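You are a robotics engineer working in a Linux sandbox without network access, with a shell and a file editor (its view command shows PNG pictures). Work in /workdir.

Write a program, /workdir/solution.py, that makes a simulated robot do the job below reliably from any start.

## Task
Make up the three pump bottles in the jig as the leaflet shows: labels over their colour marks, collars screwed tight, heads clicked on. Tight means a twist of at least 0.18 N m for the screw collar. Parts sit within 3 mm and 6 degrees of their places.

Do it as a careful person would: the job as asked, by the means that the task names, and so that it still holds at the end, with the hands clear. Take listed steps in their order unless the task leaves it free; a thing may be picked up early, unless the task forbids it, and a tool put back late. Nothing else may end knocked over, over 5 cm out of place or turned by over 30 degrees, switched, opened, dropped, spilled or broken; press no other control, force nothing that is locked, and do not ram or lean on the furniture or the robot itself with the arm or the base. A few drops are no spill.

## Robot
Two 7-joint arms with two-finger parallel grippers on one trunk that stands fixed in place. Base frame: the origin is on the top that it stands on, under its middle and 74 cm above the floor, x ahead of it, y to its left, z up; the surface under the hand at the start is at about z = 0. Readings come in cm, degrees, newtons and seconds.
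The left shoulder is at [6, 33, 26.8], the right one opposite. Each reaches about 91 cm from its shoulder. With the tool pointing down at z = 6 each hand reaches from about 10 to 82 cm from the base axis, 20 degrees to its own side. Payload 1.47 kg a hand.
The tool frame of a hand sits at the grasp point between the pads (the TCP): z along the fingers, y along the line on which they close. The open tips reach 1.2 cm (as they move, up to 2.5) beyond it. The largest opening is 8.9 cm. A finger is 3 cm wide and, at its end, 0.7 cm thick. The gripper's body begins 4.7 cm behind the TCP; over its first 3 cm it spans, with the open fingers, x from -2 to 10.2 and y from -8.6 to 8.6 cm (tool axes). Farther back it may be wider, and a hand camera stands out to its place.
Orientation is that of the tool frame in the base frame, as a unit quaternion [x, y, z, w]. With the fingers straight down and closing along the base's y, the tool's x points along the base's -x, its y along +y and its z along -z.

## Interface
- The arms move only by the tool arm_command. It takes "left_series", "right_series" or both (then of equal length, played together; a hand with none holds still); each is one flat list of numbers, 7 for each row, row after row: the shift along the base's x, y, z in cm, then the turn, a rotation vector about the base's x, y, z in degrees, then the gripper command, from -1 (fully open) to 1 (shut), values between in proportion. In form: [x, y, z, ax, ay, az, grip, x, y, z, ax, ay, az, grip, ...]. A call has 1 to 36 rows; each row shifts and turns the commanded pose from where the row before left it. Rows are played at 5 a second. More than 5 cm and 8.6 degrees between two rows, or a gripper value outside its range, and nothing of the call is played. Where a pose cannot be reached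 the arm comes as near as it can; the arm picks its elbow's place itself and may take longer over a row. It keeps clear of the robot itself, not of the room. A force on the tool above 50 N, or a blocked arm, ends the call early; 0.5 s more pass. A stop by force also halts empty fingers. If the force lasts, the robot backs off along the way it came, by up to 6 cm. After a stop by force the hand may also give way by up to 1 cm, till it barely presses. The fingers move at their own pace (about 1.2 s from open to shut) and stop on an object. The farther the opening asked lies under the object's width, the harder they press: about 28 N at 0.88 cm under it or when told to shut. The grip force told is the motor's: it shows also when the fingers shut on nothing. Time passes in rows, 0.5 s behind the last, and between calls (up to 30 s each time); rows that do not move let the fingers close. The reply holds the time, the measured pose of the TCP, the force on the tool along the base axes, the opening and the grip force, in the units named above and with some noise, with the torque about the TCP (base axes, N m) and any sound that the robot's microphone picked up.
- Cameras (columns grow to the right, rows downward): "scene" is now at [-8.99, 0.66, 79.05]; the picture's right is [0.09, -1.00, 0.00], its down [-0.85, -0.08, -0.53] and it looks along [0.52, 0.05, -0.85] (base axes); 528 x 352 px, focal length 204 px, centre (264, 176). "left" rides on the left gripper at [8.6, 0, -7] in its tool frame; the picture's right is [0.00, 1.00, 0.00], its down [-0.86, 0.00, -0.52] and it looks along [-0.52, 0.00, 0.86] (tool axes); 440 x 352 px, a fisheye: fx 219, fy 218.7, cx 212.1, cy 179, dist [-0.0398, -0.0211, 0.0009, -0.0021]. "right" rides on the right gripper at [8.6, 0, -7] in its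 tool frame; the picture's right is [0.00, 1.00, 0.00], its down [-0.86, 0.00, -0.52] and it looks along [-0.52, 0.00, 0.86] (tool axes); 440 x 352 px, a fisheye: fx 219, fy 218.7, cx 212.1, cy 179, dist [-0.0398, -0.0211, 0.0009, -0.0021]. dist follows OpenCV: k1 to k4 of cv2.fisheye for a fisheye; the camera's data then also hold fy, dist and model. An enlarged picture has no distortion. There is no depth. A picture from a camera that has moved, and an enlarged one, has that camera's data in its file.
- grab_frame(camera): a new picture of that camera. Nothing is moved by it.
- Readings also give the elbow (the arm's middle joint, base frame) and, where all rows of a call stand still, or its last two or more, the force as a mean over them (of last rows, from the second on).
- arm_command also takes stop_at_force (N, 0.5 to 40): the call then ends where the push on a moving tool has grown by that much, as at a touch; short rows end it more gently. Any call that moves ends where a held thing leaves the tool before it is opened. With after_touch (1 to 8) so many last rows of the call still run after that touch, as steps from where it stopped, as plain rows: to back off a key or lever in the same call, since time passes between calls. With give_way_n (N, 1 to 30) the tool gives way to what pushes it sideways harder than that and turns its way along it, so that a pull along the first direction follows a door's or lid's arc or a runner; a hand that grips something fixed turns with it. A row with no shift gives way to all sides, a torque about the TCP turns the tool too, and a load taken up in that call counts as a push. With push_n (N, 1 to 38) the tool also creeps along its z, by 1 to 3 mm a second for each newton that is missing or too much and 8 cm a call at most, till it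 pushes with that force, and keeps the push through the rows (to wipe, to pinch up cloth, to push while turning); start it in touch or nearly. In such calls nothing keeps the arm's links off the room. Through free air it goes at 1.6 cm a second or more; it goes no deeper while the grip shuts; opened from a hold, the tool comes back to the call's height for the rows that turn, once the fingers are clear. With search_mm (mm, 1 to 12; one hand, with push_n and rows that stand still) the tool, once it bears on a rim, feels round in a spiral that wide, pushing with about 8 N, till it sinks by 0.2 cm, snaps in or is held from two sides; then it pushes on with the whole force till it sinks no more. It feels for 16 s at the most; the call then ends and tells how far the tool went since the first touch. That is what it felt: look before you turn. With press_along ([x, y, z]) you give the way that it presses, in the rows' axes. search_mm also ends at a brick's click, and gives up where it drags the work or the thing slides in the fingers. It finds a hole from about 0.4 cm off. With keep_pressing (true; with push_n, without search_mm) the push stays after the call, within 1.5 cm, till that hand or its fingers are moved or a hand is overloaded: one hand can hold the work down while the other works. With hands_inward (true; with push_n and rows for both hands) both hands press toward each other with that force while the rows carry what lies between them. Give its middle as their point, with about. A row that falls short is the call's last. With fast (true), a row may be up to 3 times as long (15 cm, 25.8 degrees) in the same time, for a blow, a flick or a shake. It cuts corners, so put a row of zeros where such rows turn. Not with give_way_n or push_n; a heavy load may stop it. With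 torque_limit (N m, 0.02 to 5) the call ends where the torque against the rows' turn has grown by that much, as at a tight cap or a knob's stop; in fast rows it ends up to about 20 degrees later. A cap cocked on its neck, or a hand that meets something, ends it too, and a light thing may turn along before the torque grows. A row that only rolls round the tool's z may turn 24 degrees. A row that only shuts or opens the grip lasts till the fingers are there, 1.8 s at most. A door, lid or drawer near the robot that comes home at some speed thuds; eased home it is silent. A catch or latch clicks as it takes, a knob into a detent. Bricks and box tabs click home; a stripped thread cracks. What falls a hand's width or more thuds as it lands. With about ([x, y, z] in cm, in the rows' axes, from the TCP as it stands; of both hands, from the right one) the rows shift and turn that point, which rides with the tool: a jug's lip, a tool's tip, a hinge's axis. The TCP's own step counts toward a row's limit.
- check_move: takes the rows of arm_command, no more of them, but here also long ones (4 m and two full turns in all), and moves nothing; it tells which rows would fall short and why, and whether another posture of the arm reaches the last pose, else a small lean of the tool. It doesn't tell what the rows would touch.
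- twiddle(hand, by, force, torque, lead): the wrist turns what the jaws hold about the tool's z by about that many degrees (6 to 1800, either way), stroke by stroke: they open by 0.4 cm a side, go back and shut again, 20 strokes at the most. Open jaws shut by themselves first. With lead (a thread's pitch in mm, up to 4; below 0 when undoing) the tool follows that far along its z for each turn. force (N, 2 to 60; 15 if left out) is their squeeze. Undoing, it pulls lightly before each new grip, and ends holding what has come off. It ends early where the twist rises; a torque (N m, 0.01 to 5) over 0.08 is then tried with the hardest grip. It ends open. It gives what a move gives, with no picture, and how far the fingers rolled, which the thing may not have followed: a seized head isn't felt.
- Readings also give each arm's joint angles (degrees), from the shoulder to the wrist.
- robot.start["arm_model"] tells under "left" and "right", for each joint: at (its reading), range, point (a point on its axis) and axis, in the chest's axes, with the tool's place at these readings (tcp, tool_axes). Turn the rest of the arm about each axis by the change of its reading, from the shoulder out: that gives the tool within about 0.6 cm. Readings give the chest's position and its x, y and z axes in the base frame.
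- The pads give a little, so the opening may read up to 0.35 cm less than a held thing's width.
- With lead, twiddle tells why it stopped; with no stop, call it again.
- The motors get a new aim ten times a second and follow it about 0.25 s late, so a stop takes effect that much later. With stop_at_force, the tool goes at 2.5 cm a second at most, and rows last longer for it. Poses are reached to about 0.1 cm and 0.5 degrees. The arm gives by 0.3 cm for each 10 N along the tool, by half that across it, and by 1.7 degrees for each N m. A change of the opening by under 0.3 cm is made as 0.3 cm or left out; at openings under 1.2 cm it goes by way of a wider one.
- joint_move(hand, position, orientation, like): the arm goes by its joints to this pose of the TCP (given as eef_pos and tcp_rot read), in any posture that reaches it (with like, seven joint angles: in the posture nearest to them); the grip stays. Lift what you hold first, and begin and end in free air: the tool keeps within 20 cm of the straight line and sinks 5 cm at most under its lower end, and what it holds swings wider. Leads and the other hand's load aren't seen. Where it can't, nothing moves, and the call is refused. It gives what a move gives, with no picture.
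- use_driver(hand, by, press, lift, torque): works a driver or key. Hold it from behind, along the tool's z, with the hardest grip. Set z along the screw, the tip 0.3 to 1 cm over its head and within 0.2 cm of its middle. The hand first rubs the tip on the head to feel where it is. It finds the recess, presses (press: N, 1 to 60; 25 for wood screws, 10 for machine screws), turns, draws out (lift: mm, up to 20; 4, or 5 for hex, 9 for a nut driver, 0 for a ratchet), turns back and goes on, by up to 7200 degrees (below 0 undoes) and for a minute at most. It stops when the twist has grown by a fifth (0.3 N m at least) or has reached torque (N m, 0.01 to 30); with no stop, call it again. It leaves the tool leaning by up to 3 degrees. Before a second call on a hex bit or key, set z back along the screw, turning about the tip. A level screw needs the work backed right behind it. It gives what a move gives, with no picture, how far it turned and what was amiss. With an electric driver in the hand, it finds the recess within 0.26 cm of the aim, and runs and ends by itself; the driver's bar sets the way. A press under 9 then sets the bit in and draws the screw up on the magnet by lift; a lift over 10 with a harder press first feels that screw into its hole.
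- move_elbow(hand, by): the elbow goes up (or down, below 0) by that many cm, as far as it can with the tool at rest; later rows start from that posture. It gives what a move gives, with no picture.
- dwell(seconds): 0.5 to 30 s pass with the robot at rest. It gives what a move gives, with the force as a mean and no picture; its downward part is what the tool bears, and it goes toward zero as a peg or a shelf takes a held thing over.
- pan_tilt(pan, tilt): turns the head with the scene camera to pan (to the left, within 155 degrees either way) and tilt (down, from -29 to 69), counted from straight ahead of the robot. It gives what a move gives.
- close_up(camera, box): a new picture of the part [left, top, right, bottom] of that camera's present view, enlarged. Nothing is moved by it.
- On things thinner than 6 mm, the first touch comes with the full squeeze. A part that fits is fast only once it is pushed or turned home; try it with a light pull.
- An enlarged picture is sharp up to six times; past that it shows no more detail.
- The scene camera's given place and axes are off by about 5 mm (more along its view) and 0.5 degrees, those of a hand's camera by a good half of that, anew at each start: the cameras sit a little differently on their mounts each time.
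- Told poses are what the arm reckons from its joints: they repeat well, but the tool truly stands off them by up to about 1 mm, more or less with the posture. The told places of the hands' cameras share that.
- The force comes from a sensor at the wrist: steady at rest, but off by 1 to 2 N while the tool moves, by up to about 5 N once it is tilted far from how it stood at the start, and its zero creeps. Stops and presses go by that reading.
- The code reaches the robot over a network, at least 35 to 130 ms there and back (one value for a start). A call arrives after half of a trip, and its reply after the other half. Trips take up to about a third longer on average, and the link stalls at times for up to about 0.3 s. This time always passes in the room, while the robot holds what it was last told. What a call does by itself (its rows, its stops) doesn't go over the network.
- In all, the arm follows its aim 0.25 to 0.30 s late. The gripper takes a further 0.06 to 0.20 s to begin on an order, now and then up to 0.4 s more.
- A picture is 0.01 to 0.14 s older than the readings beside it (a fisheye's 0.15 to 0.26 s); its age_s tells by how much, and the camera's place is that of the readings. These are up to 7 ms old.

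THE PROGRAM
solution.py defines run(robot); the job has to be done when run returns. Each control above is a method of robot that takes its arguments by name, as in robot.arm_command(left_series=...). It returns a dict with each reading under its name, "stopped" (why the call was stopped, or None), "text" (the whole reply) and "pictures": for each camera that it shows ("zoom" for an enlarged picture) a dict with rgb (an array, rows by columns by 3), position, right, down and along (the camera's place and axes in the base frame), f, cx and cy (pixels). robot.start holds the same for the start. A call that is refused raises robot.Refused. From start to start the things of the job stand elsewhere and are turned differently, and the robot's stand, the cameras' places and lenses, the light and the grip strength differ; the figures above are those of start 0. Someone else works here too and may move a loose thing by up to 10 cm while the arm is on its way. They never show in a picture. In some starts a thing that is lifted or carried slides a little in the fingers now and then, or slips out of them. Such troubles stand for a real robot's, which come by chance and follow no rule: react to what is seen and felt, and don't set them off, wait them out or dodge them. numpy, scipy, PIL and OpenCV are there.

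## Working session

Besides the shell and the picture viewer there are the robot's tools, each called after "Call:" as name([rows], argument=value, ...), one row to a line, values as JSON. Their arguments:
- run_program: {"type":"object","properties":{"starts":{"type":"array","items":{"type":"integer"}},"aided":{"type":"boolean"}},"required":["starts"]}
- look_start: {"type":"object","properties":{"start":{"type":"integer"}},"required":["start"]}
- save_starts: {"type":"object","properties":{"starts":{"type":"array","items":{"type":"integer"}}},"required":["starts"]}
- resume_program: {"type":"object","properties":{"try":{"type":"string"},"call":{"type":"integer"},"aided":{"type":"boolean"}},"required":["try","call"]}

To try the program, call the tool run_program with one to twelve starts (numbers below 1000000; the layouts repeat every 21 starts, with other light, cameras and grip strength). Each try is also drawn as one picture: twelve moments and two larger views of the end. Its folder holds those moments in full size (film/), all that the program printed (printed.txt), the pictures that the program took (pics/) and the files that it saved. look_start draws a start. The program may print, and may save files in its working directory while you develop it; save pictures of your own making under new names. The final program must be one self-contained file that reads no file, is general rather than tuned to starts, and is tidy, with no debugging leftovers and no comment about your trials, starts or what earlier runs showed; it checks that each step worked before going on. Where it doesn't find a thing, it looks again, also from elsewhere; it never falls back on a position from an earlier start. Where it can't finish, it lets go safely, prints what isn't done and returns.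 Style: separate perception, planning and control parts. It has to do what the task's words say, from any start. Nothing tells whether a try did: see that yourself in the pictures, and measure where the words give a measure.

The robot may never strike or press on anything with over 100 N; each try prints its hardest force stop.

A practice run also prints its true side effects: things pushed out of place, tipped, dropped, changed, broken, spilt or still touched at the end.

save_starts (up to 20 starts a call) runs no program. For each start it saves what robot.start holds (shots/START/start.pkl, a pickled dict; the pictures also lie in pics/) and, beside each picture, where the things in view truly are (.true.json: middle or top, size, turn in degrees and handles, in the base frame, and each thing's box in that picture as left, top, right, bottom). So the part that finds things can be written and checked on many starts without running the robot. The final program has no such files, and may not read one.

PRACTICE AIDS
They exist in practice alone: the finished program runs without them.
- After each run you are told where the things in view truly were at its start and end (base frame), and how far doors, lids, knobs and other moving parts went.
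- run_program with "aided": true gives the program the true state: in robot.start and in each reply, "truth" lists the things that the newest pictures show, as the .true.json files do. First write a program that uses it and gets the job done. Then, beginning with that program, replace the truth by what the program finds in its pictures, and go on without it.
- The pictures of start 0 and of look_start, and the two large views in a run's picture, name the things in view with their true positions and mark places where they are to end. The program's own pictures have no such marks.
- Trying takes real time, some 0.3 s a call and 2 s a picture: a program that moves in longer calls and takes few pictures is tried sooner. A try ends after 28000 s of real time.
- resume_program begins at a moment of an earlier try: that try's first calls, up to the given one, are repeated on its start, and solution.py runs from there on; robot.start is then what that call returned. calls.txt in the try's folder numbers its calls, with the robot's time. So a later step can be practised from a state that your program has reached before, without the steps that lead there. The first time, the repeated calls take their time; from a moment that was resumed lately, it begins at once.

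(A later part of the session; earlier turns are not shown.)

```bash
cd /workdir; ls; wc -l src/*.py; cat src/a_geom.py src/b_world.py
```

```text
build.py
cam0.py
carve.py
dev.py
exp1.py
exp2.py
exp3.py
exp4.py
exp5.py
exp6.py
exp7.py
exp8.py
exp_util.py
fake.py
gather.py
kin0.py
lay.py
lib.py
meas.py
mont.py
ov.py
pics
runs
shots
show.py
solution.py
src
start0
t1.py
t2.py
t3.py
t4.py
t5.py
v
   88 src/a_geom.py
  214 src/b_world.py
  151 src/c_view.py
   83 src/d_colour.py
  167 src/e_fit.py
   79 src/f_find.py
   94 src/k_kin.py
  247 src/l_plan.py
  134 src/m_control.py
   37 src/p_eyes.py
 1294 total
import itertools
import math

import cv2
import numpy as np
from scipy.sparse.csgraph import dijkstra
from scipy.spatial.distance import cdist
from scipy.spatial.transform import Rotation

UP = np.array([0.0, 0.0, 1.0])


def unit(v):
    v = np.asarray(v, float)
    return v / np.maximum(np.linalg.norm(v, axis=-1, keepdims=True), 1e-12)


def turn(axis, degrees):
    return Rotation.from_rotvec(unit(axis) * math.radians(degrees)).as_matrix()


def rot_log(R):
    return Rotation.from_matrix(R).as_rotvec()


def rot_exp(v):
    return Rotation.from_rotvec(v).as_matrix()


def pose(R=None, p=(0, 0, 0)):
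    T = np.eye(4)
    if R is not None:
        T[:3, :3] = R
    T[:3, 3] = p
    return T


def inverse(T):
    return pose(T[:3, :3].T, -T[:3, :3].T @ T[:3, 3])


def apply(T, points):
    return np.asarray(points, float) @ T[:3, :3].T + T[:3, 3]


def carried(poses, spheres):
    """Spheres (x, y, z, radius) of one frame, with that frame at each of the poses."""
    centres = spheres[:, :3] @ np.swapaxes(poses[..., :3, :3], -1, -2) + poses[..., None, :3, 3]
    return np.concatenate([centres, np.broadcast_to(spheres[:, 3:], (*centres.shape[:-1], 1))], axis=-1)


def shifted(T, by):
    return pose(T[:3, :3], T[:3, 3] + by)


def between(A, B, s):
    """The pose a fraction s along the straight way from A to B."""
    spin = rot_log(B[:3, :3] @ A[:3, :3].T)
    return pose(rot_exp(spin * s) @ A[:3, :3], A[:3, 3] + (B[:3, 3] - A[:3, 3]) * s)


def gap(A, B):
    """Distance (cm) and angle (degrees) between two poses."""
    return (float(np.linalg.norm(A[:3, 3] - B[:3, 3])),
            math.degrees(np.linalg.norm(rot_log(A[:3, :3] @ B[:3, :3].T))))


def angle(a, b):
    return math.degrees(math.acos(float(np.clip(unit(a) @ unit(b), -1, 1))))


def axes(z, x):
    """A rotation with the given z axis and its x axis as near to x as can be."""
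    z = unit(z)
    y = unit(np.cross(z, x))
    return np.column_stack([np.cross(y, z), y, z])


def level(degrees):
    return np.array([math.cos(math.radians(degrees)), math.sin(math.radians(degrees)), 0.0])


def bearing(v):
    return math.degrees(math.atan2(v[1], v[0]))


def wrap(degrees, period=360.0):
    return (degrees + period / 2) % period - period / 2


# ---------------------------------------------------------------------------------------------
# What the things of the job are like. Lengths are in cm.
# ---------------------------------------------------------------------------------------------

class Piece:
    """A convex body of level rings (z, radius[, straight half length in x, and in y])."""

    def __init__(self, *rings, at=(0.0, 0.0)):
        rings = np.array([(*r, 0, 0)[:4] for r in rings], float)
        around = (np.arange(32) + 0.5) * np.pi / 16
        circle = np.column_stack([np.cos(around), np.sin(around)])
        outline = at + rings[:, 1, None, None] * circle + rings[:, None, 2:] * np.sign(circle)
        heights = np.broadcast_to(rings[:, 0, None, None], (len(rings), 32, 1))
        self.points = np.unique(np.concatenate([outline, heights], axis=2).reshape(-1, 3), axis=0)
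        widest = rings[np.argmax(rings[:, 1] + rings[:, 2])]
        self.corner = widest[1]
        self.half = np.append(widest[2:] + widest[1], np.ptp(rings[:, 0]) / 2)
        self.centre = np.append(at, rings[:, 0].min() + self.half[2])

    def spheres(self):
        """Spheres that roughly cover the piece."""
        longest = np.argmax(self.half)
        radius = np.linalg.norm(np.delete(self.half, longest)) * 0.9
        along = np.eye(3)[longest] * max(self.half[longest] - radius / 2, 0)
        return beads(self.centre - along, self.centre + along, radius, 1.2)


def block(xs, ys, zs):
    half = (np.ptp(xs) / 2, np.ptp(ys) / 2)
    return Piece((zs[0], 0, *half), (zs[1], 0, *half), at=(np.mean(xs), np.mean(ys)))


def beads(a, b, radius, spacing=0.8):
    """Spheres (x, y, z, radius) in a row from a to b."""
    count = math.ceil(math.dist(a, b) / (radius * spacing)) + 1
    return np.column_stack([np.linspace(a, b, count), np.full(count, radius)])


class Thing:
    """Pieces at a pose in the base frame."""

    def __init__(self, name, pieces, T):
        self.name, self.pieces, self.T = name, pieces, T

    def points(self, T=None):
        return apply(self.T if T is None else T, np.vstack([p.points for p in self.pieces]))


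BOARD_TOP, JIG_TOP, POCKET_FLOOR, RACK_TOP = 0.9, 5.3, 2.3, 10.3
POCKET_HALF = 2.3
POCKET_PLACES = (8.5, 0.0, -8.5)
RACK_PLACES = ((7.0, 21.0), (7.0, 27.0), (7.0, 33.0))
COLOURS = ("pink", "green", "blue")

# The work place in the bench frame, whose origin lies on the table under the middle of the jig.
BOARD_SPAN = ((-17.0, 13.0), (-37.0, 37.0))
TABLE_SPANS = (((-44.5, 35.5), (-44.0, 60.5)), ((-44.5, -9.5), (-61.5, -44.0)))
FIXTURES = {
    "table": [block(*span, (-9, 0)) for span in TABLE_SPANS],
    "board": [block(*BOARD_SPAN, (-1, BOARD_TOP))],
    "pegs": [Piece((0, 0.25), (1.7, 0.25), at=(-10.0, y)) for y in (-21.0, -27.0, -33.0)],
    "jig": [block((-4.5, 4.5), (-13.5, 13.5), (BOARD_TOP, JIG_TOP))],
    "rack": [block((5.0, 9.0), (18.0, 36.0), (BOARD_TOP, RACK_TOP))],
    "walls": [block((-9, 60), (-90, -45.5), (-80, 200)), block((-120, 0), (-90, -62), (-80, 200)),
              block((37, 60), (-90, 150), (-80, 200)), block((12, 40), (-50, 150), (61, 90)),
              block((23, 40), (-50, 150), (49, 62))],
}
LEAFLET_FOOT, LEAFLET_LEAN, LEAFLET_HALF, LEAFLET_LENGTH = 15.5, 27.0, 21.0, 29.7
LEAFLET = [block((0, 0.5), (-LEAFLET_HALF, LEAFLET_HALF), (0, LEAFLET_LENGTH))]
LEAFLET_PROP = [block((0, 14), (-LEAFLET_HALF, LEAFLET_HALF), (0, LEAFLET_LENGTH))]


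class Kind:
    """A kind of part. Its frame has z up as it is mounted and x toward its label or spout.

    It is held by its sides, which lie `width` apart over the heights `sides`; `seat` is the height
    of its frame when it is mounted. `rims` are the edges of flat faces and holes: the ring, the way
    it faces along z, and whether it is brighter inside. `rests` are the ways in which it can lie,
    each with the turn about the vertical after which it looks the same.
    """

    def __init__(self, name, pieces, rims, rests, width, sides, seat):
        self.name, self.pieces, self.outlined, self.rims, self.rests = name, pieces, pieces, rims, rests
        self.width, self.sides, self.seat = width, sides, seat
        self.points = np.vstack([p.points for p in pieces])
        self.bottom, self.top = self.points[:, 2].min(), self.points[:, 2].max()
        self.middle = np.array([0.0, 0.0, (self.bottom + self.top) / 2])
        self.size = np.linalg.norm(self.points - self.middle, axis=1).max()
        self.spheres = np.vstack([piece.spheres() for piece in pieces])


def tipped(degrees):
    return turn((1, 0, 0), degrees)


BOTTLE = Kind("bottle",
              [Piece((0, 0.6, 1.6, 1.6), (8.3, 0.6, 1.6, 1.6), (9.3, 1.2)), Piece((9.3, 1.2), (10.6, 1.2), (10.8, 1.1))],
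              rims=[(Piece((10.8, 0.85)), 1, -1)], rests=[(tipped(0), 90), (tipped(90), 360)],
              width=4.4, sides=(0.5, 8.3), seat=POCKET_FLOOR)
INSERT = Kind("insert",
              [Piece((0, 1.15), (0.2, 1.15)), Piece((0.2, 0.68), (2.3, 0.68), (2.4, 0.55)),
               Piece((2.4, 0.35), (3.5, 0.35), (3.6, 0.27)), Piece((-3.3, 0.2), (-2.5, 0.75), (0, 0.75)),
               Piece((-8.8, 0.2), (-3.3, 0.2))],
              rims=[(Piece((3.6, 0.27)), 1, 1)], rests=[(tipped(84), 360)],
              width=1.36, sides=(0.2, 2.3), seat=13.1)
COLLAR = Kind("collar", [Piece((0, 1.6), (1.6, 1.6), (1.8, 1.5))],
              rims=[(Piece((1.8, 0.73)), 1, -1), (Piece((0, 1.35)), -1, -1)],
              rests=[(tipped(0), 0), (tipped(180), 0), (tipped(25), 360), (tipped(90), 360)],
              width=3.15, sides=(0.0, 1.6), seat=11.8)
HEAD = Kind("head",
            [Piece((1.2, 1.2), (1.3, 1.3), (2.3, 1.3), (2.5, 1.15)), Piece((0, 0.82), (1.2, 0.82)),
             Piece((1.6, 0.1, 1.2, 0.3), (2.35, 0.1, 1.2, 0.3), at=(2.1, 0.0))],
            rims=[], rests=[(tipped(degrees), 360) for degrees in (0, 180, 80, -80)],
            width=2.6, sides=(1.3, 2.3), seat=15.5)


class Part(Thing):
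    def __init__(self, kind, T, colour=None):
        super().__init__(f"{colour} {kind.name}" if colour else kind.name, kind.pieces, T)
        self.kind, self.colour = kind, colour
        self.mounted = False

    @property
    def middle(self):
        return apply(self.T, self.kind.middle)


class World:
    """What is known of the bench and the parts on it."""

    def __init__(self, bench):
        self.bench = bench
        self.doubt = 2.0
        self.leaflet = None
        self.parts = []
        self.surveyed = False

    def fixtures(self):
        things = [Thing(name, pieces, self.bench) for name, pieces in FIXTURES.items()]
        return things + [Thing("post", pieces, T) for pieces, T in POST]

    def obstacles(self):
        things = self.fixtures() + self.parts
        if self.leaflet is not None:
            things.append(Thing("leaflet", LEAFLET_PROP, self.leaflet))
        if not self.surveyed:
            things.append(Thing("unseen", [block((-22, 35), (-60, 60), (0, 14))], self.bench))
        return things

    def ground(self, points):
        """Height of the table or board under points of the base frame."""
        local = apply(inverse(self.bench), points)
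        return np.where(within(local, BOARD_SPAN), BOARD_TOP, 0.0)

    def laid(self, kind, R, place):
        """The pose of a part that is turned by R and rests with its middle over a place."""
        T = pose(R, np.append(place[:2], 0) - R @ kind.middle)
        points = apply(T, kind.points)
        return shifted(T, (self.ground(points) - points[:, 2]).max() * UP)

    def on_table(self, points, margin=0.0):
        local = apply(inverse(self.bench), points)
        return np.any([within(local, span, margin) for span in TABLE_SPANS], axis=0)


def within(points, span, margin=0.0):
    return np.all([(points[..., i] > low + margin) & (points[..., i] < high - margin)
                   for i, (low, high) in enumerate(span)], axis=0)


# ---------------------------------------------------------------------------------------------
# What the robot is like.
# ---------------------------------------------------------------------------------------------

WIDEST = 8.9
POST = [([Piece((0, 5.0), (1.5, 5.0)), block((-3, 3), (-3, 3), (0, 12))], pose()),
        ([block((-3, 3), (-3, 3), (0, 70))], pose(turn((0, 1, 0), -12), (0, 0, 8)))]

# Capsules round the left arm with all joints at zero, from its foot: link, two ends, radius.
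LINKS = [(0, (0, 0, 2), (0, 0, 14), 6.0), (1, (0, 0, 16), (0, 0, 27), 5.4),
         (2, (0, -7.5, 26.8), (0, -7.5, 42), 5.0), (2, (0, -7.5, 42), (0, 0, 42), 5.0),
         (3, (0, 0, 44), (1, -1, 53), 4.8), (3, (5.25, -2, 56.1), (5.25, 6.5, 56.1), 5.0),
         (4, (5.25, 6.5, 56.1), (-2.5, 6.5, 65.5), 4.9), (4, (-2.5, 6.5, 65.5), (-2.5, 0, 65.5), 4.7),
         (4, (-2.5, 0, 65.5), (-2.5, 0, 76), 4.4), (5, (-2.5, 1, 77), (-2.5, 7, 84), 3.8),
         (5, (-2.5, 7, 84), (-2.5, 6.5, 90.4), 4.0), (6, (-2.5, 4, 90.4), (-2.5, 0, 90.4), 4.2),
         (6, (-2.5, 0, 90.4), (-10.6, 0, 89.9), 4.3), (6, (-10.1, 0, 90.4), (-10.1, 0, 99), 4.1)]
LENS = np.array([8.6, 0.0, -7.0])
CAMERA_MOUNT = pose(axes((-0.517, 0, 0.856), (0, 1, 0)), LENS)


def finger_reach(width):
    """How far the finger tips reach beyond the tool's centre point at an opening."""
    return math.sqrt(5.5 ** 2 - (width / 2 - 0.9) ** 2) - 2.99


def hand_spheres(width):
    """Spheres round the gripper and its camera, in the tool frame."""
    y, tip = width / 2, finger_reach(width)
    finger = [beads((-1.15, y + 0.4, z), (1.15, y + 0.4, z), 0.4, 2) for z in tip - 0.4 - 0.85 * np.arange(5)]
    finger += [np.array([(x, y + 0.35, tip - 0.15, 0.15) for x in (-1.35, 1.35)]),
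               beads((0, y + 0.7, tip - 1.8), (0, y + 0.9, tip - 4.2), 0.7, 1.5)]
    for x in (-0.5, 0.5):
        finger += [beads((x, y + 1.2, tip - 5.2), (x, y + 3.0, tip - 7.8), 1.15, 1.4),
                   beads((x, y + 0.6, tip - 5.3), (x, 2.0, -6.0), 0.9, 2.0)]
    finger += [beads((0, y + 3.0, tip - 7.8), (0, 4.5, -9.0), 1.2, 1.4)]
    finger = np.vstack(finger)
    body = [beads((0, -3.2, z), (0, 3.2, z), r) for z, r in ((-6.7, 2.1), (-8.5, 2.9))]
    body += [beads((x, -3.9, -5.8), (x, 3.9, -5.8), 1.1, 1.5) for x in (-1.1, 1.1)]
    body += [beads((0, -1.8, z), (0, 1.8, z), 3.8) for z in (-11.0, -14.0)]
    body += [np.array([(0, 0, -17.5, 4.2), (0, 5.3, -18, 1.6), (-4.2, 0, -10, 2.5), (9.2, 0, -8.3, 2.1)]),
             beads((4, 0, -12.3), (8, 0, -9.3), 1.0, 1.5)]
    return np.vstack([finger, finger * (1, -1, 1, 1)] + body)
```

```bash
cd /workdir; cat src/c_view.py src/d_colour.py src/e_fit.py
```

```text
# ---------------------------------------------------------------------------------------------
# Perception: pictures, and the poses of the things in them.
# ---------------------------------------------------------------------------------------------

class Camera:
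    """What has been learnt of a camera: the error of its told pose and its colour cast."""

    def __init__(self, name):
        self.name = name
        self.correction = np.eye(4)
        self.white = None


class View:
    """A picture, with the spheres that the robot filled when it was taken."""

    def __init__(self, camera, picture, told, robot_spheres):
        self.camera, self.told, self.robot_spheres = camera, told, robot_spheres
        self.rgb = np.asarray(picture["rgb"], np.uint8)
        self.size = np.array(self.rgb.shape[1::-1])
        self.focal = np.array([picture["f"], picture.get("fy", picture["f"])])
        self.centre = np.array([picture["cx"], picture["cy"]]) - 0.5
        self.distortion = picture["dist"] if picture.get("model") == "fisheye" else None
        self.maps = {}

    @property
    def T(self):
        return self.told @ self.camera.correction

    @property
    def eye(self):
        return self.T[:3, 3]

    def local(self, points, T=None):
        T = self.T if T is None else T
        return (np.asarray(points, float) - T[:3, 3]) @ T[:3, :3]

    def pixels(self, local):
        if self.distortion is None:
            return self.centre + self.focal * local[..., :2] / np.maximum(local[..., 2:], 1e-2)
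        radius = np.linalg.norm(local[..., :2], axis=-1, keepdims=True) + 1e-9
        slant = np.arctan2(radius, local[..., 2:])
        bent = slant * np.polyval([*self.distortion[::-1], 1], np.minimum(slant, 1.3) ** 2)
        return self.centre + self.focal * local[..., :2] * bent / radius

    def project(self, points):
        return self.pixels(self.local(points))

    def scale(self, point):
        """Pixels to a cm at a point."""
        local = self.local(point)
        return self.focal[0] / max(local[2] if self.distortion is None else np.linalg.norm(local), 1.0)

    def sample(self, image, pixels):
        rows = np.asarray(pixels, np.float32).reshape(len(pixels), -1, 2)
        values = cv2.remap(image, rows, None, cv2.INTER_LINEAR, borderMode=cv2.BORDER_REPLICATE)
        return values.reshape(np.shape(pixels)[:-1] + image.shape[2:])

    def inside(self, pixels):
        """Which pixels lie in the picture and, for a fisheye, in its lit circle."""
        good = np.all((pixels > 1) & (pixels < self.size - 2), axis=-1)
        if self.distortion is not None:
            good &= np.linalg.norm((pixels - self.centre) / self.focal, axis=-1) < 0.93
        return good

    def paint(self, mask, points):
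        """Fills the picture of a convex body."""
        local = self.local(points)
        local = local[local[:, 2] > 0.1 * np.linalg.norm(local, axis=1)]
        if len(local) >= 3:
            rim = local[cv2.convexHull((local[:, :2] / local[:, 2:]).astype(np.float32), returnPoints=False)[:, 0]]
            rim = np.linspace(rim, np.roll(rim, -1, axis=0), 6, endpoint=False, axis=1).reshape(-1, 3)
            cv2.fillPoly(mask, [np.rint(self.pixels(rim) * 8).astype(np.int32)], 1, shift=3)

    def robot_mask(self):
        if "robot" not in self.maps:
            mask = np.zeros(self.rgb.shape[:2], np.uint8)
            around = np.arange(12) * np.pi / 6
            for *centre, radius in self.robot_spheres:
                out = np.array(centre) - self.eye
                if out @ self.T[:3, 2] > 0 and np.linalg.norm(out) > radius + 1:
                    R = axes(out, self.T[:3, 0] + 0.01)
                    self.paint(mask, centre + 1.1 * radius * (np.outer(np.cos(around), R[:, 0])
                                                             + np.outer(np.sin(around), R[:, 1])))
            self.maps["robot"] = cv2.dilate(mask, np.ones((5, 5), np.uint8))
        return self.maps["robot"]

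    def cover(self, things=()):
        """A mask of the pixels that the robot or one of the things takes up."""
        mask = self.robot_mask().copy()
        for thing in things:
            for piece in thing.pieces:
                self.paint(mask, apply(thing.T, piece.points))
        return mask

    def read(self, image, points, cover):
        """The image's values at points of the room, and which of the points are in plain view."""
        local = self.local(points)
        pixels = self.pixels(local)
        seen = self.inside(pixels) & (local[..., 2] > 1) & (self.sample(cover, pixels) == 0)
        return self.sample(image, pixels), seen


def grid(xs, ys, z, step):
    """Points of a level grid, with x along the first axis."""
    X, Y = np.meshgrid(np.arange(xs[0], xs[1] + 1e-6, step), np.arange(ys[0], ys[1] + 1e-6, step), indexing="ij")
    return np.stack([X, Y, np.full_like(X, z)], axis=-1)


def find_bench(view):
    """The rough bench frame, from the blue board with the pale jig on it, and how well they match."""
    rgb = view.rgb.astype(np.float32) + 4
    blueness, cover, step = np.log(rgb[..., 2] / rgb[..., 0]), view.cover(), 0.5
    near = grid((-22, 18), (-42, 42), 0, step)
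    on_jig = within(near, ((-4.5, 4.5), (-13.5, 13.5)))
    by_jig = within(near, ((-6, 9), (-16, 16)))
    board = np.where(within(near, BOARD_SPAN), 1.0 * ~by_jig, -1.0)
    jig = np.where(on_jig, -1.0, 1.0 * within(near, ((-4.5, 7.5), (-17, 17))))
    best = (-1.0, None)
    for yaw in range(-12, 13, 2):
        frame = pose(turn(UP, yaw))
        places = apply(frame, grid((-5, 80), (-80, 70), 0, step))
        score = 0
        for template, height in ((board, BOARD_TOP), (jig, JIG_TOP)):
            values, seen = view.read(blueness, places + height * UP, cover)
            low, high = np.percentile(values[seen], (30, 93))
            signed = np.clip((values - (low + high) / 2) / (high - low) * 4, -1, 1) * seen
            score = score + cv2.matchTemplate(signed.astype(np.float32), template.astype(np.float32), cv2.TM_CCORR)
        score /= np.abs(board).sum() + np.abs(jig).sum()
        i, j = np.unravel_index(np.argmax(score), score.shape)
        if score[i, j] > best[0]:
            best = (score[i, j], shifted(frame, places[i, j] - apply(frame, near[0, 0])))
    return best[1], best[0]


def find_leaflet(view, bench):
    """The pose of the leaning leaflet: the band of white paper and black print behind the board."""
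    rgb = view.rgb.astype(np.float32) + 4
    grey = np.log(rgb.mean(axis=2))
    print_ = np.minimum(cv2.morphologyEx(grey, cv2.MORPH_BLACKHAT, np.ones((5, 5), np.uint8)), 0.3)
    plane = bench @ pose(turn((0, 1, 0), LEAFLET_LEAN), (LEAFLET_FOOT, 0, 0))
    sheet = grid((4, LEAFLET_LENGTH - 2), (-45, 45), 0, 0.5)[..., ::-1]
    cover = view.cover([Thing("rack", FIXTURES["rack"], shifted(bench, 3 * UP))])
    score = 0
    for image in (grey + print_, print_, np.log(rgb[..., 2] / rgb[..., 0])):
        values, seen = view.read(image, apply(plane, sheet), cover)
        score = score + ((values - values[seen].mean()) / values[seen].std() * seen).sum(axis=0)
    offset = sheet[0, np.argmax(np.convolve(score, np.ones(int(4 * LEAFLET_HALF) + 1), "same")), 1]
    return plane @ pose(None, (0, offset, 0))


def cached(make):
    """Lets a view remember the image that `make` derives from it."""
    def lookup(view):
        if make not in view.maps:
            view.maps[make] = np.ascontiguousarray(make(view), np.float32)
        return view.maps[make]
    return lookup


@cached
def smoothed(view):
    return cv2.GaussianBlur(view.rgb.astype(np.float32), (0, 0), 0.7 if view.distortion is not None else 1.0)


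@cached
def brightness(view):
    return 2 * np.log(smoothed(view).mean(axis=2) + 6)


def balance(camera, views, bench):
    """Takes the lit parts of the jig's top as the camera's white."""
    spots = np.concatenate([grid((x, x), (-13, 13), JIG_TOP, 0.5) for x in (-3.4, 3.4)])
    colours = np.concatenate([values[seen] for values, seen in
                              (view.read(smoothed(view), apply(bench, spots), view.cover()) for view in views)])
    light = colours.sum(axis=1)
    camera.white = np.median(colours[light >= np.median(light)], axis=0)


def ramp(values, low, high):
    return np.clip((values - low) / (high - low), 0, 1)


@cached
def tones(view):
    """Log ratios of red and of blue to green, and log lightness, all against white."""
    rgb = (smoothed(view) + 3) / (view.camera.white + 3)
    return [np.log(rgb[..., 0] / rgb[..., 1]), np.log(rgb[..., 2] / rgb[..., 1]), np.log(rgb.mean(axis=2))]


@cached
def pinkness(view):
    red, blue, _ = tones(view)
    return ramp(red + 0.5 * blue, 0.18, 0.5)


@cached
def greenness(view):
    red, blue, _ = tones(view)
    return ramp(-red - blue, 0.25, 0.65) * ramp(-red, 0.05, 0.25)


@cached
def blueness(view):
    red, blue, _ = tones(view)
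    return ramp(blue - red, 0.4, 0.75) * ramp(blue, 0.1, 0.25)


@cached
def yellowness(view):
    red, blue, _ = tones(view)
    return ramp(-red - blue, 0.1, 0.28) * ramp(red, -0.05, 0.05)


@cached
def blackness(view):
    """Black plastic is dark, or a plain grey where a lamp glints on it."""
    red, blue, light = tones(view)
    red, blue = (cv2.GaussianBlur(tone, (0, 0), 1.0) for tone in (red, blue))
    plain = ramp(np.hypot(red + 0.03, 0.5 * (blue - 0.08)), 0.09, 0.04)
    unsaturated = ramp(np.hypot(red + 0.03, blue - 0.08), 0.4, 0.25)
    return np.minimum(0.8 * ramp(-light, 0.8, 1.6) + 0.45 * plain, 1) * unsaturated


@cached
def whiteness(view):
    red, blue, light = tones(view)
    return ramp(np.hypot(red, blue - 0.01), 0.13, 0.06) * ramp(light, -1.4, -0.8) * (0.75 + 0.25 * ramp(light, -0.6, 0.3))


EVIDENCE = {"pink bottle": pinkness, "green bottle": greenness, "blue bottle": blueness,
            "collar": yellowness, "head": blackness, "insert": whiteness}


class Edges:
    """Points of a model that ought to lie on edges in one view, and the edges found near them."""

    def __init__(self, view, model, T, evidence, cover, reach):
        self.view = view
        self.scale = view.scale(apply(T, model.middle))
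        spacing = max(model.size / 14, 1.5 / self.scale)
        groups = [(self._trace(model.outlined, T, spacing), evidence(view), 1)] if model.outlined else []
        for rim, facing, polarity in model.rims:
            if facing * T[:3, 2] @ unit(view.eye - apply(T, rim.centre)) > 0.3:
                groups.append((self._trace([rim], T, spacing), brightness(view), polarity))
        found = [self._search(*trace, image, sign, cover, max(reach * self.scale, 2.5)) for trace, image, sign in groups]
        empty = (np.zeros((0, 3)), np.zeros((0, 2)), np.zeros((0, 2)), np.zeros(0), np.zeros(0))
        self.points, self.normals, self.targets, self.strength, self.support = map(np.concatenate, zip(empty, *found))

    def _trace(self, pieces, T, spacing):
        """Evenly spaced points on the joint silhouette of some pieces, their pixels and outward normals."""
        view, hulls, traces = self.view, [], []
        depth = max(view.local(apply(T, pieces[0].centre))[2], 1.0)
        for piece in pieces:
            flat = self._flat(T, piece.points)
            order = cv2.convexHull(flat.astype(np.float32), returnPoints=False)[:, 0]
            order = np.append(order, order[0])
            run = np.append(0, np.cumsum(np.linalg.norm(np.diff(flat[order], axis=0), axis=1)))
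            at = np.linspace(0, run[-1], max(8, int(run[-1] * depth / spacing)), endpoint=False)
            edge = np.minimum(np.searchsorted(run, at, "right"), len(run) - 1) - 1
            a, b = piece.points[order[edge]], piece.points[order[edge + 1]]
            share = (at - run[edge]) / np.maximum(run[edge + 1] - run[edge], 1e-12)
            traces.append((a + share[:, None] * (b - a), unit(b - a)))
            hulls.append(flat[order])
        points, ways = [], []
        for k, (P, way) in enumerate(traces):
            flat, keep = self._flat(T, P), np.ones(len(P), bool)
            for hull in hulls[:k] + hulls[k + 1:]:
                outward = unit(np.diff(hull, axis=0))[:, ::-1] * (1, -1)
                keep &= (flat @ outward.T - (hull[:-1] * outward).sum(axis=1)).max(axis=1) > 0.06 / depth
            points.append(P[keep])
            ways.append(way[keep])
        points, ways = np.vstack(points), np.vstack(ways)
        pixels = view.project(apply(T, points))
        return points, pixels, unit(view.project(apply(T, points + 0.02 * ways)) - pixels)[:, ::-1] * (1, -1)

    def _flat(self, T, points):
        local = self.view.local(apply(T, points))
        return local[:, :2] / np.maximum(local[:, 2:], 0.5)

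    def _search(self, points, pixels, normals, image, polarity, cover, reach):
        """Along each normal, where the image steps down the most."""
        view, count, window = self.view, 10, 4
        offsets = np.arange(-count - window, count + window + 1) * reach / count
        lines = pixels[:, None] + offsets[:, None] * normals[:, None]
        if len(points):
            open_ = view.inside(lines) & (view.sample(cover, lines) == 0)
            keep = open_[:, count - 2:-count + 2].all(axis=1)
            points, pixels, normals, lines, open_ = points[keep], pixels[keep], normals[keep], lines[keep], open_[keep]
        if not len(points):
            return points, normals, pixels, np.zeros(0), np.zeros(0)
        kernel = np.sign(np.arange(-window, window + 1.0))[None] / window

        def steps(values):
            return -cv2.filter2D(values, -1, kernel)[:, window:-window]

        step = np.clip(polarity * steps(view.sample(image, lines)), 0, 1) * open_[:, window:-window]
        change = np.linalg.norm(steps(view.sample(smoothed(view), lines)), axis=2)
        merit = np.sqrt(step) * change / (change.max(axis=1, keepdims=True) + 4)
        best = np.argmax((merit * (1 - 0.35 * np.linspace(-1, 1, 2 * count + 1) ** 2))[:, 1:-1], axis=1) + 1
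        rows = np.arange(len(best))
        before, here, after = (merit[rows, best + k] for k in (-1, 0, 1))
        shift = np.clip((after - before) / np.maximum(4 * here - 2 * (before + after), 1e-6), -1, 1)
        targets = pixels + ((best + shift - count) * reach / count)[:, None] * normals
        return points, normals, targets, np.minimum(here * 1.5, 1), np.minimum(merit[:, count] * 1.5, 1)

    def misses(self, T, eye=None):
        """How far, in cm, each point lies outside its edge."""
        pixels = self.view.pixels(self.view.local(apply(T, self.points), eye))
        return ((pixels - self.targets) * self.normals).sum(axis=1) / self.scale


class Fit:
    """The pose of a model that best matches the edges in some views.

    `spread` says how far the pose may leave the guess: cm along and degrees about the axes of
    `frame`. The mounting errors of `cameras` are found along with it. `score`, from 0 to 1, tells
    how much of the outline lies on an edge.
    """

    MOUNT_SPREAD = (0.3, 0.3, 0.4, 0.4, 0.4, 0.4)

    def __init__(self, model, guess, views, evidence, spread, reaches, covers=None, frame=np.eye(3), cameras=()):
        self.model, self.guess, self.frame, self.cameras = model, guess, frame, list(cameras)
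        covers = covers or [view.robot_mask() for view in views]
        self.spread = np.concatenate([spread] + [self.MOUNT_SPREAD] * len(cameras)).astype(float)
        self.spread.reshape(-1, 6)[:, 3:] *= np.pi / 180
        x = np.zeros(len(self.spread))
        for k, camera in enumerate(self.cameras, 1):
            x[6 * k:6 * k + 6] = *camera.correction[:3, 3], *rot_log(camera.correction[:3, :3])
        for reach in reaches:
            self.edges = [Edges(view, model, self._pose(x), evidence, cover, reach) for view, cover in zip(views, covers)]
            self.edges = [e for e in self.edges if len(e.points) >= 6]
            if self.edges:
                x = self._improve(x, reach)
            for k, camera in enumerate(self.cameras, 1):
                camera.correction = self._mount(x, k)
        self.T = self._pose(x)
        self.scores = {e.view: float(np.mean(e.strength / (1 + (e.misses(self.T) / self._noise(e, 0.06)) ** 2)))
                       for e in self.edges}
        weights = [len(e.points) * e.scale for e in self.edges]
        self.score = float(np.average(list(self.scores.values()), weights=weights)) if self.edges else 0.0

    def _pose(self, x):
        R = rot_exp(self.frame @ x[3:6]) @ self.guess[:3, :3]
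        return pose(R, apply(self.guess, self.model.middle) + self.frame @ x[:3] - R @ self.model.middle)

    @staticmethod
    def _mount(x, k):
        return pose(rot_exp(x[6 * k + 3:6 * k + 6]), x[6 * k:6 * k + 3])

    @staticmethod
    def _noise(edges, floor):
        return math.hypot(floor, 0.9 / edges.scale)

    def _misses(self, x):
        T = self._pose(x)
        mounts = {camera: self._mount(x, k) for k, camera in enumerate(self.cameras, 1)}
        return np.concatenate([e.misses(T, e.view.told @ mounts.get(e.view.camera, e.view.camera.correction))
                               for e in self.edges])

    def _improve(self, x, reach):
        misses = self._misses(x)
        J = np.column_stack([(self._misses(x + 1e-4 * d) - misses) / 1e-4 for d in np.eye(len(x))])
        noise = np.concatenate([np.full(len(e.points), self._noise(e, 0.03)) for e in self.edges])
        trust = np.concatenate([e.strength ** 2 * 24 / max(len(e.points), 24) for e in self.edges]) / noise ** 2
        step = np.zeros(len(x))
        for width in (1.0, 0.5, 0.25, 0.25):
            weights = trust / (1 + ((misses + J @ step) / np.maximum(noise, width * reach)) ** 2) ** 2
            step = -np.linalg.solve(J.T @ (weights[:, None] * J) + np.diag(self.spread ** -2),
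                                    J.T @ (weights * misses) + x / self.spread ** 2)
        return x + step


class JigTop:
    """The model of the jig's top face, in the bench frame."""

    middle = np.array([0.0, 0.0, JIG_TOP])
    size = 5.0
    outlined = []
    rims = [(Piece((JIG_TOP, 0, 4.5, 13.5)), 1, 1)] + [
        (Piece((JIG_TOP, 0, POCKET_HALF, POCKET_HALF), at=(0.0, y)), 1, -1) for y in POCKET_PLACES]


def centre_jig(view, bench):
    """The bench frame moved to where a view shows the jig's bright top with its three pockets."""
    step, near = 0.2, grid((-6, 6), (-15, 15), JIG_TOP, 0.2)
    pockets = np.any([within(near - (0, y, 0), [(-POCKET_HALF, POCKET_HALF)] * 2) for y in POCKET_PLACES], axis=0)
    template = np.where(pockets, -1.0, np.where(within(near, ((-4.5, 4.5), (-13.5, 13.5))), 1.0, -0.5))
    places, best = grid((-10, 10), (-19, 19), JIG_TOP, step), (-1.0, bench)
    for yaw in range(-4, 5):
        frame = bench @ pose(turn(UP, yaw))
        values, seen = view.read(brightness(view), apply(frame, places), view.cover())
        values[~seen] = np.median(values)
        score = cv2.matchTemplate(values, template.astype(np.float32), cv2.TM_CCOEFF_NORMED)
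        i, j = np.unravel_index(np.argmax(score), score.shape)
        if score[i, j] > best[0]:
            best = (score[i, j], frame @ pose(None, places[i, j] - near[0, 0]))
    return best[1]
```

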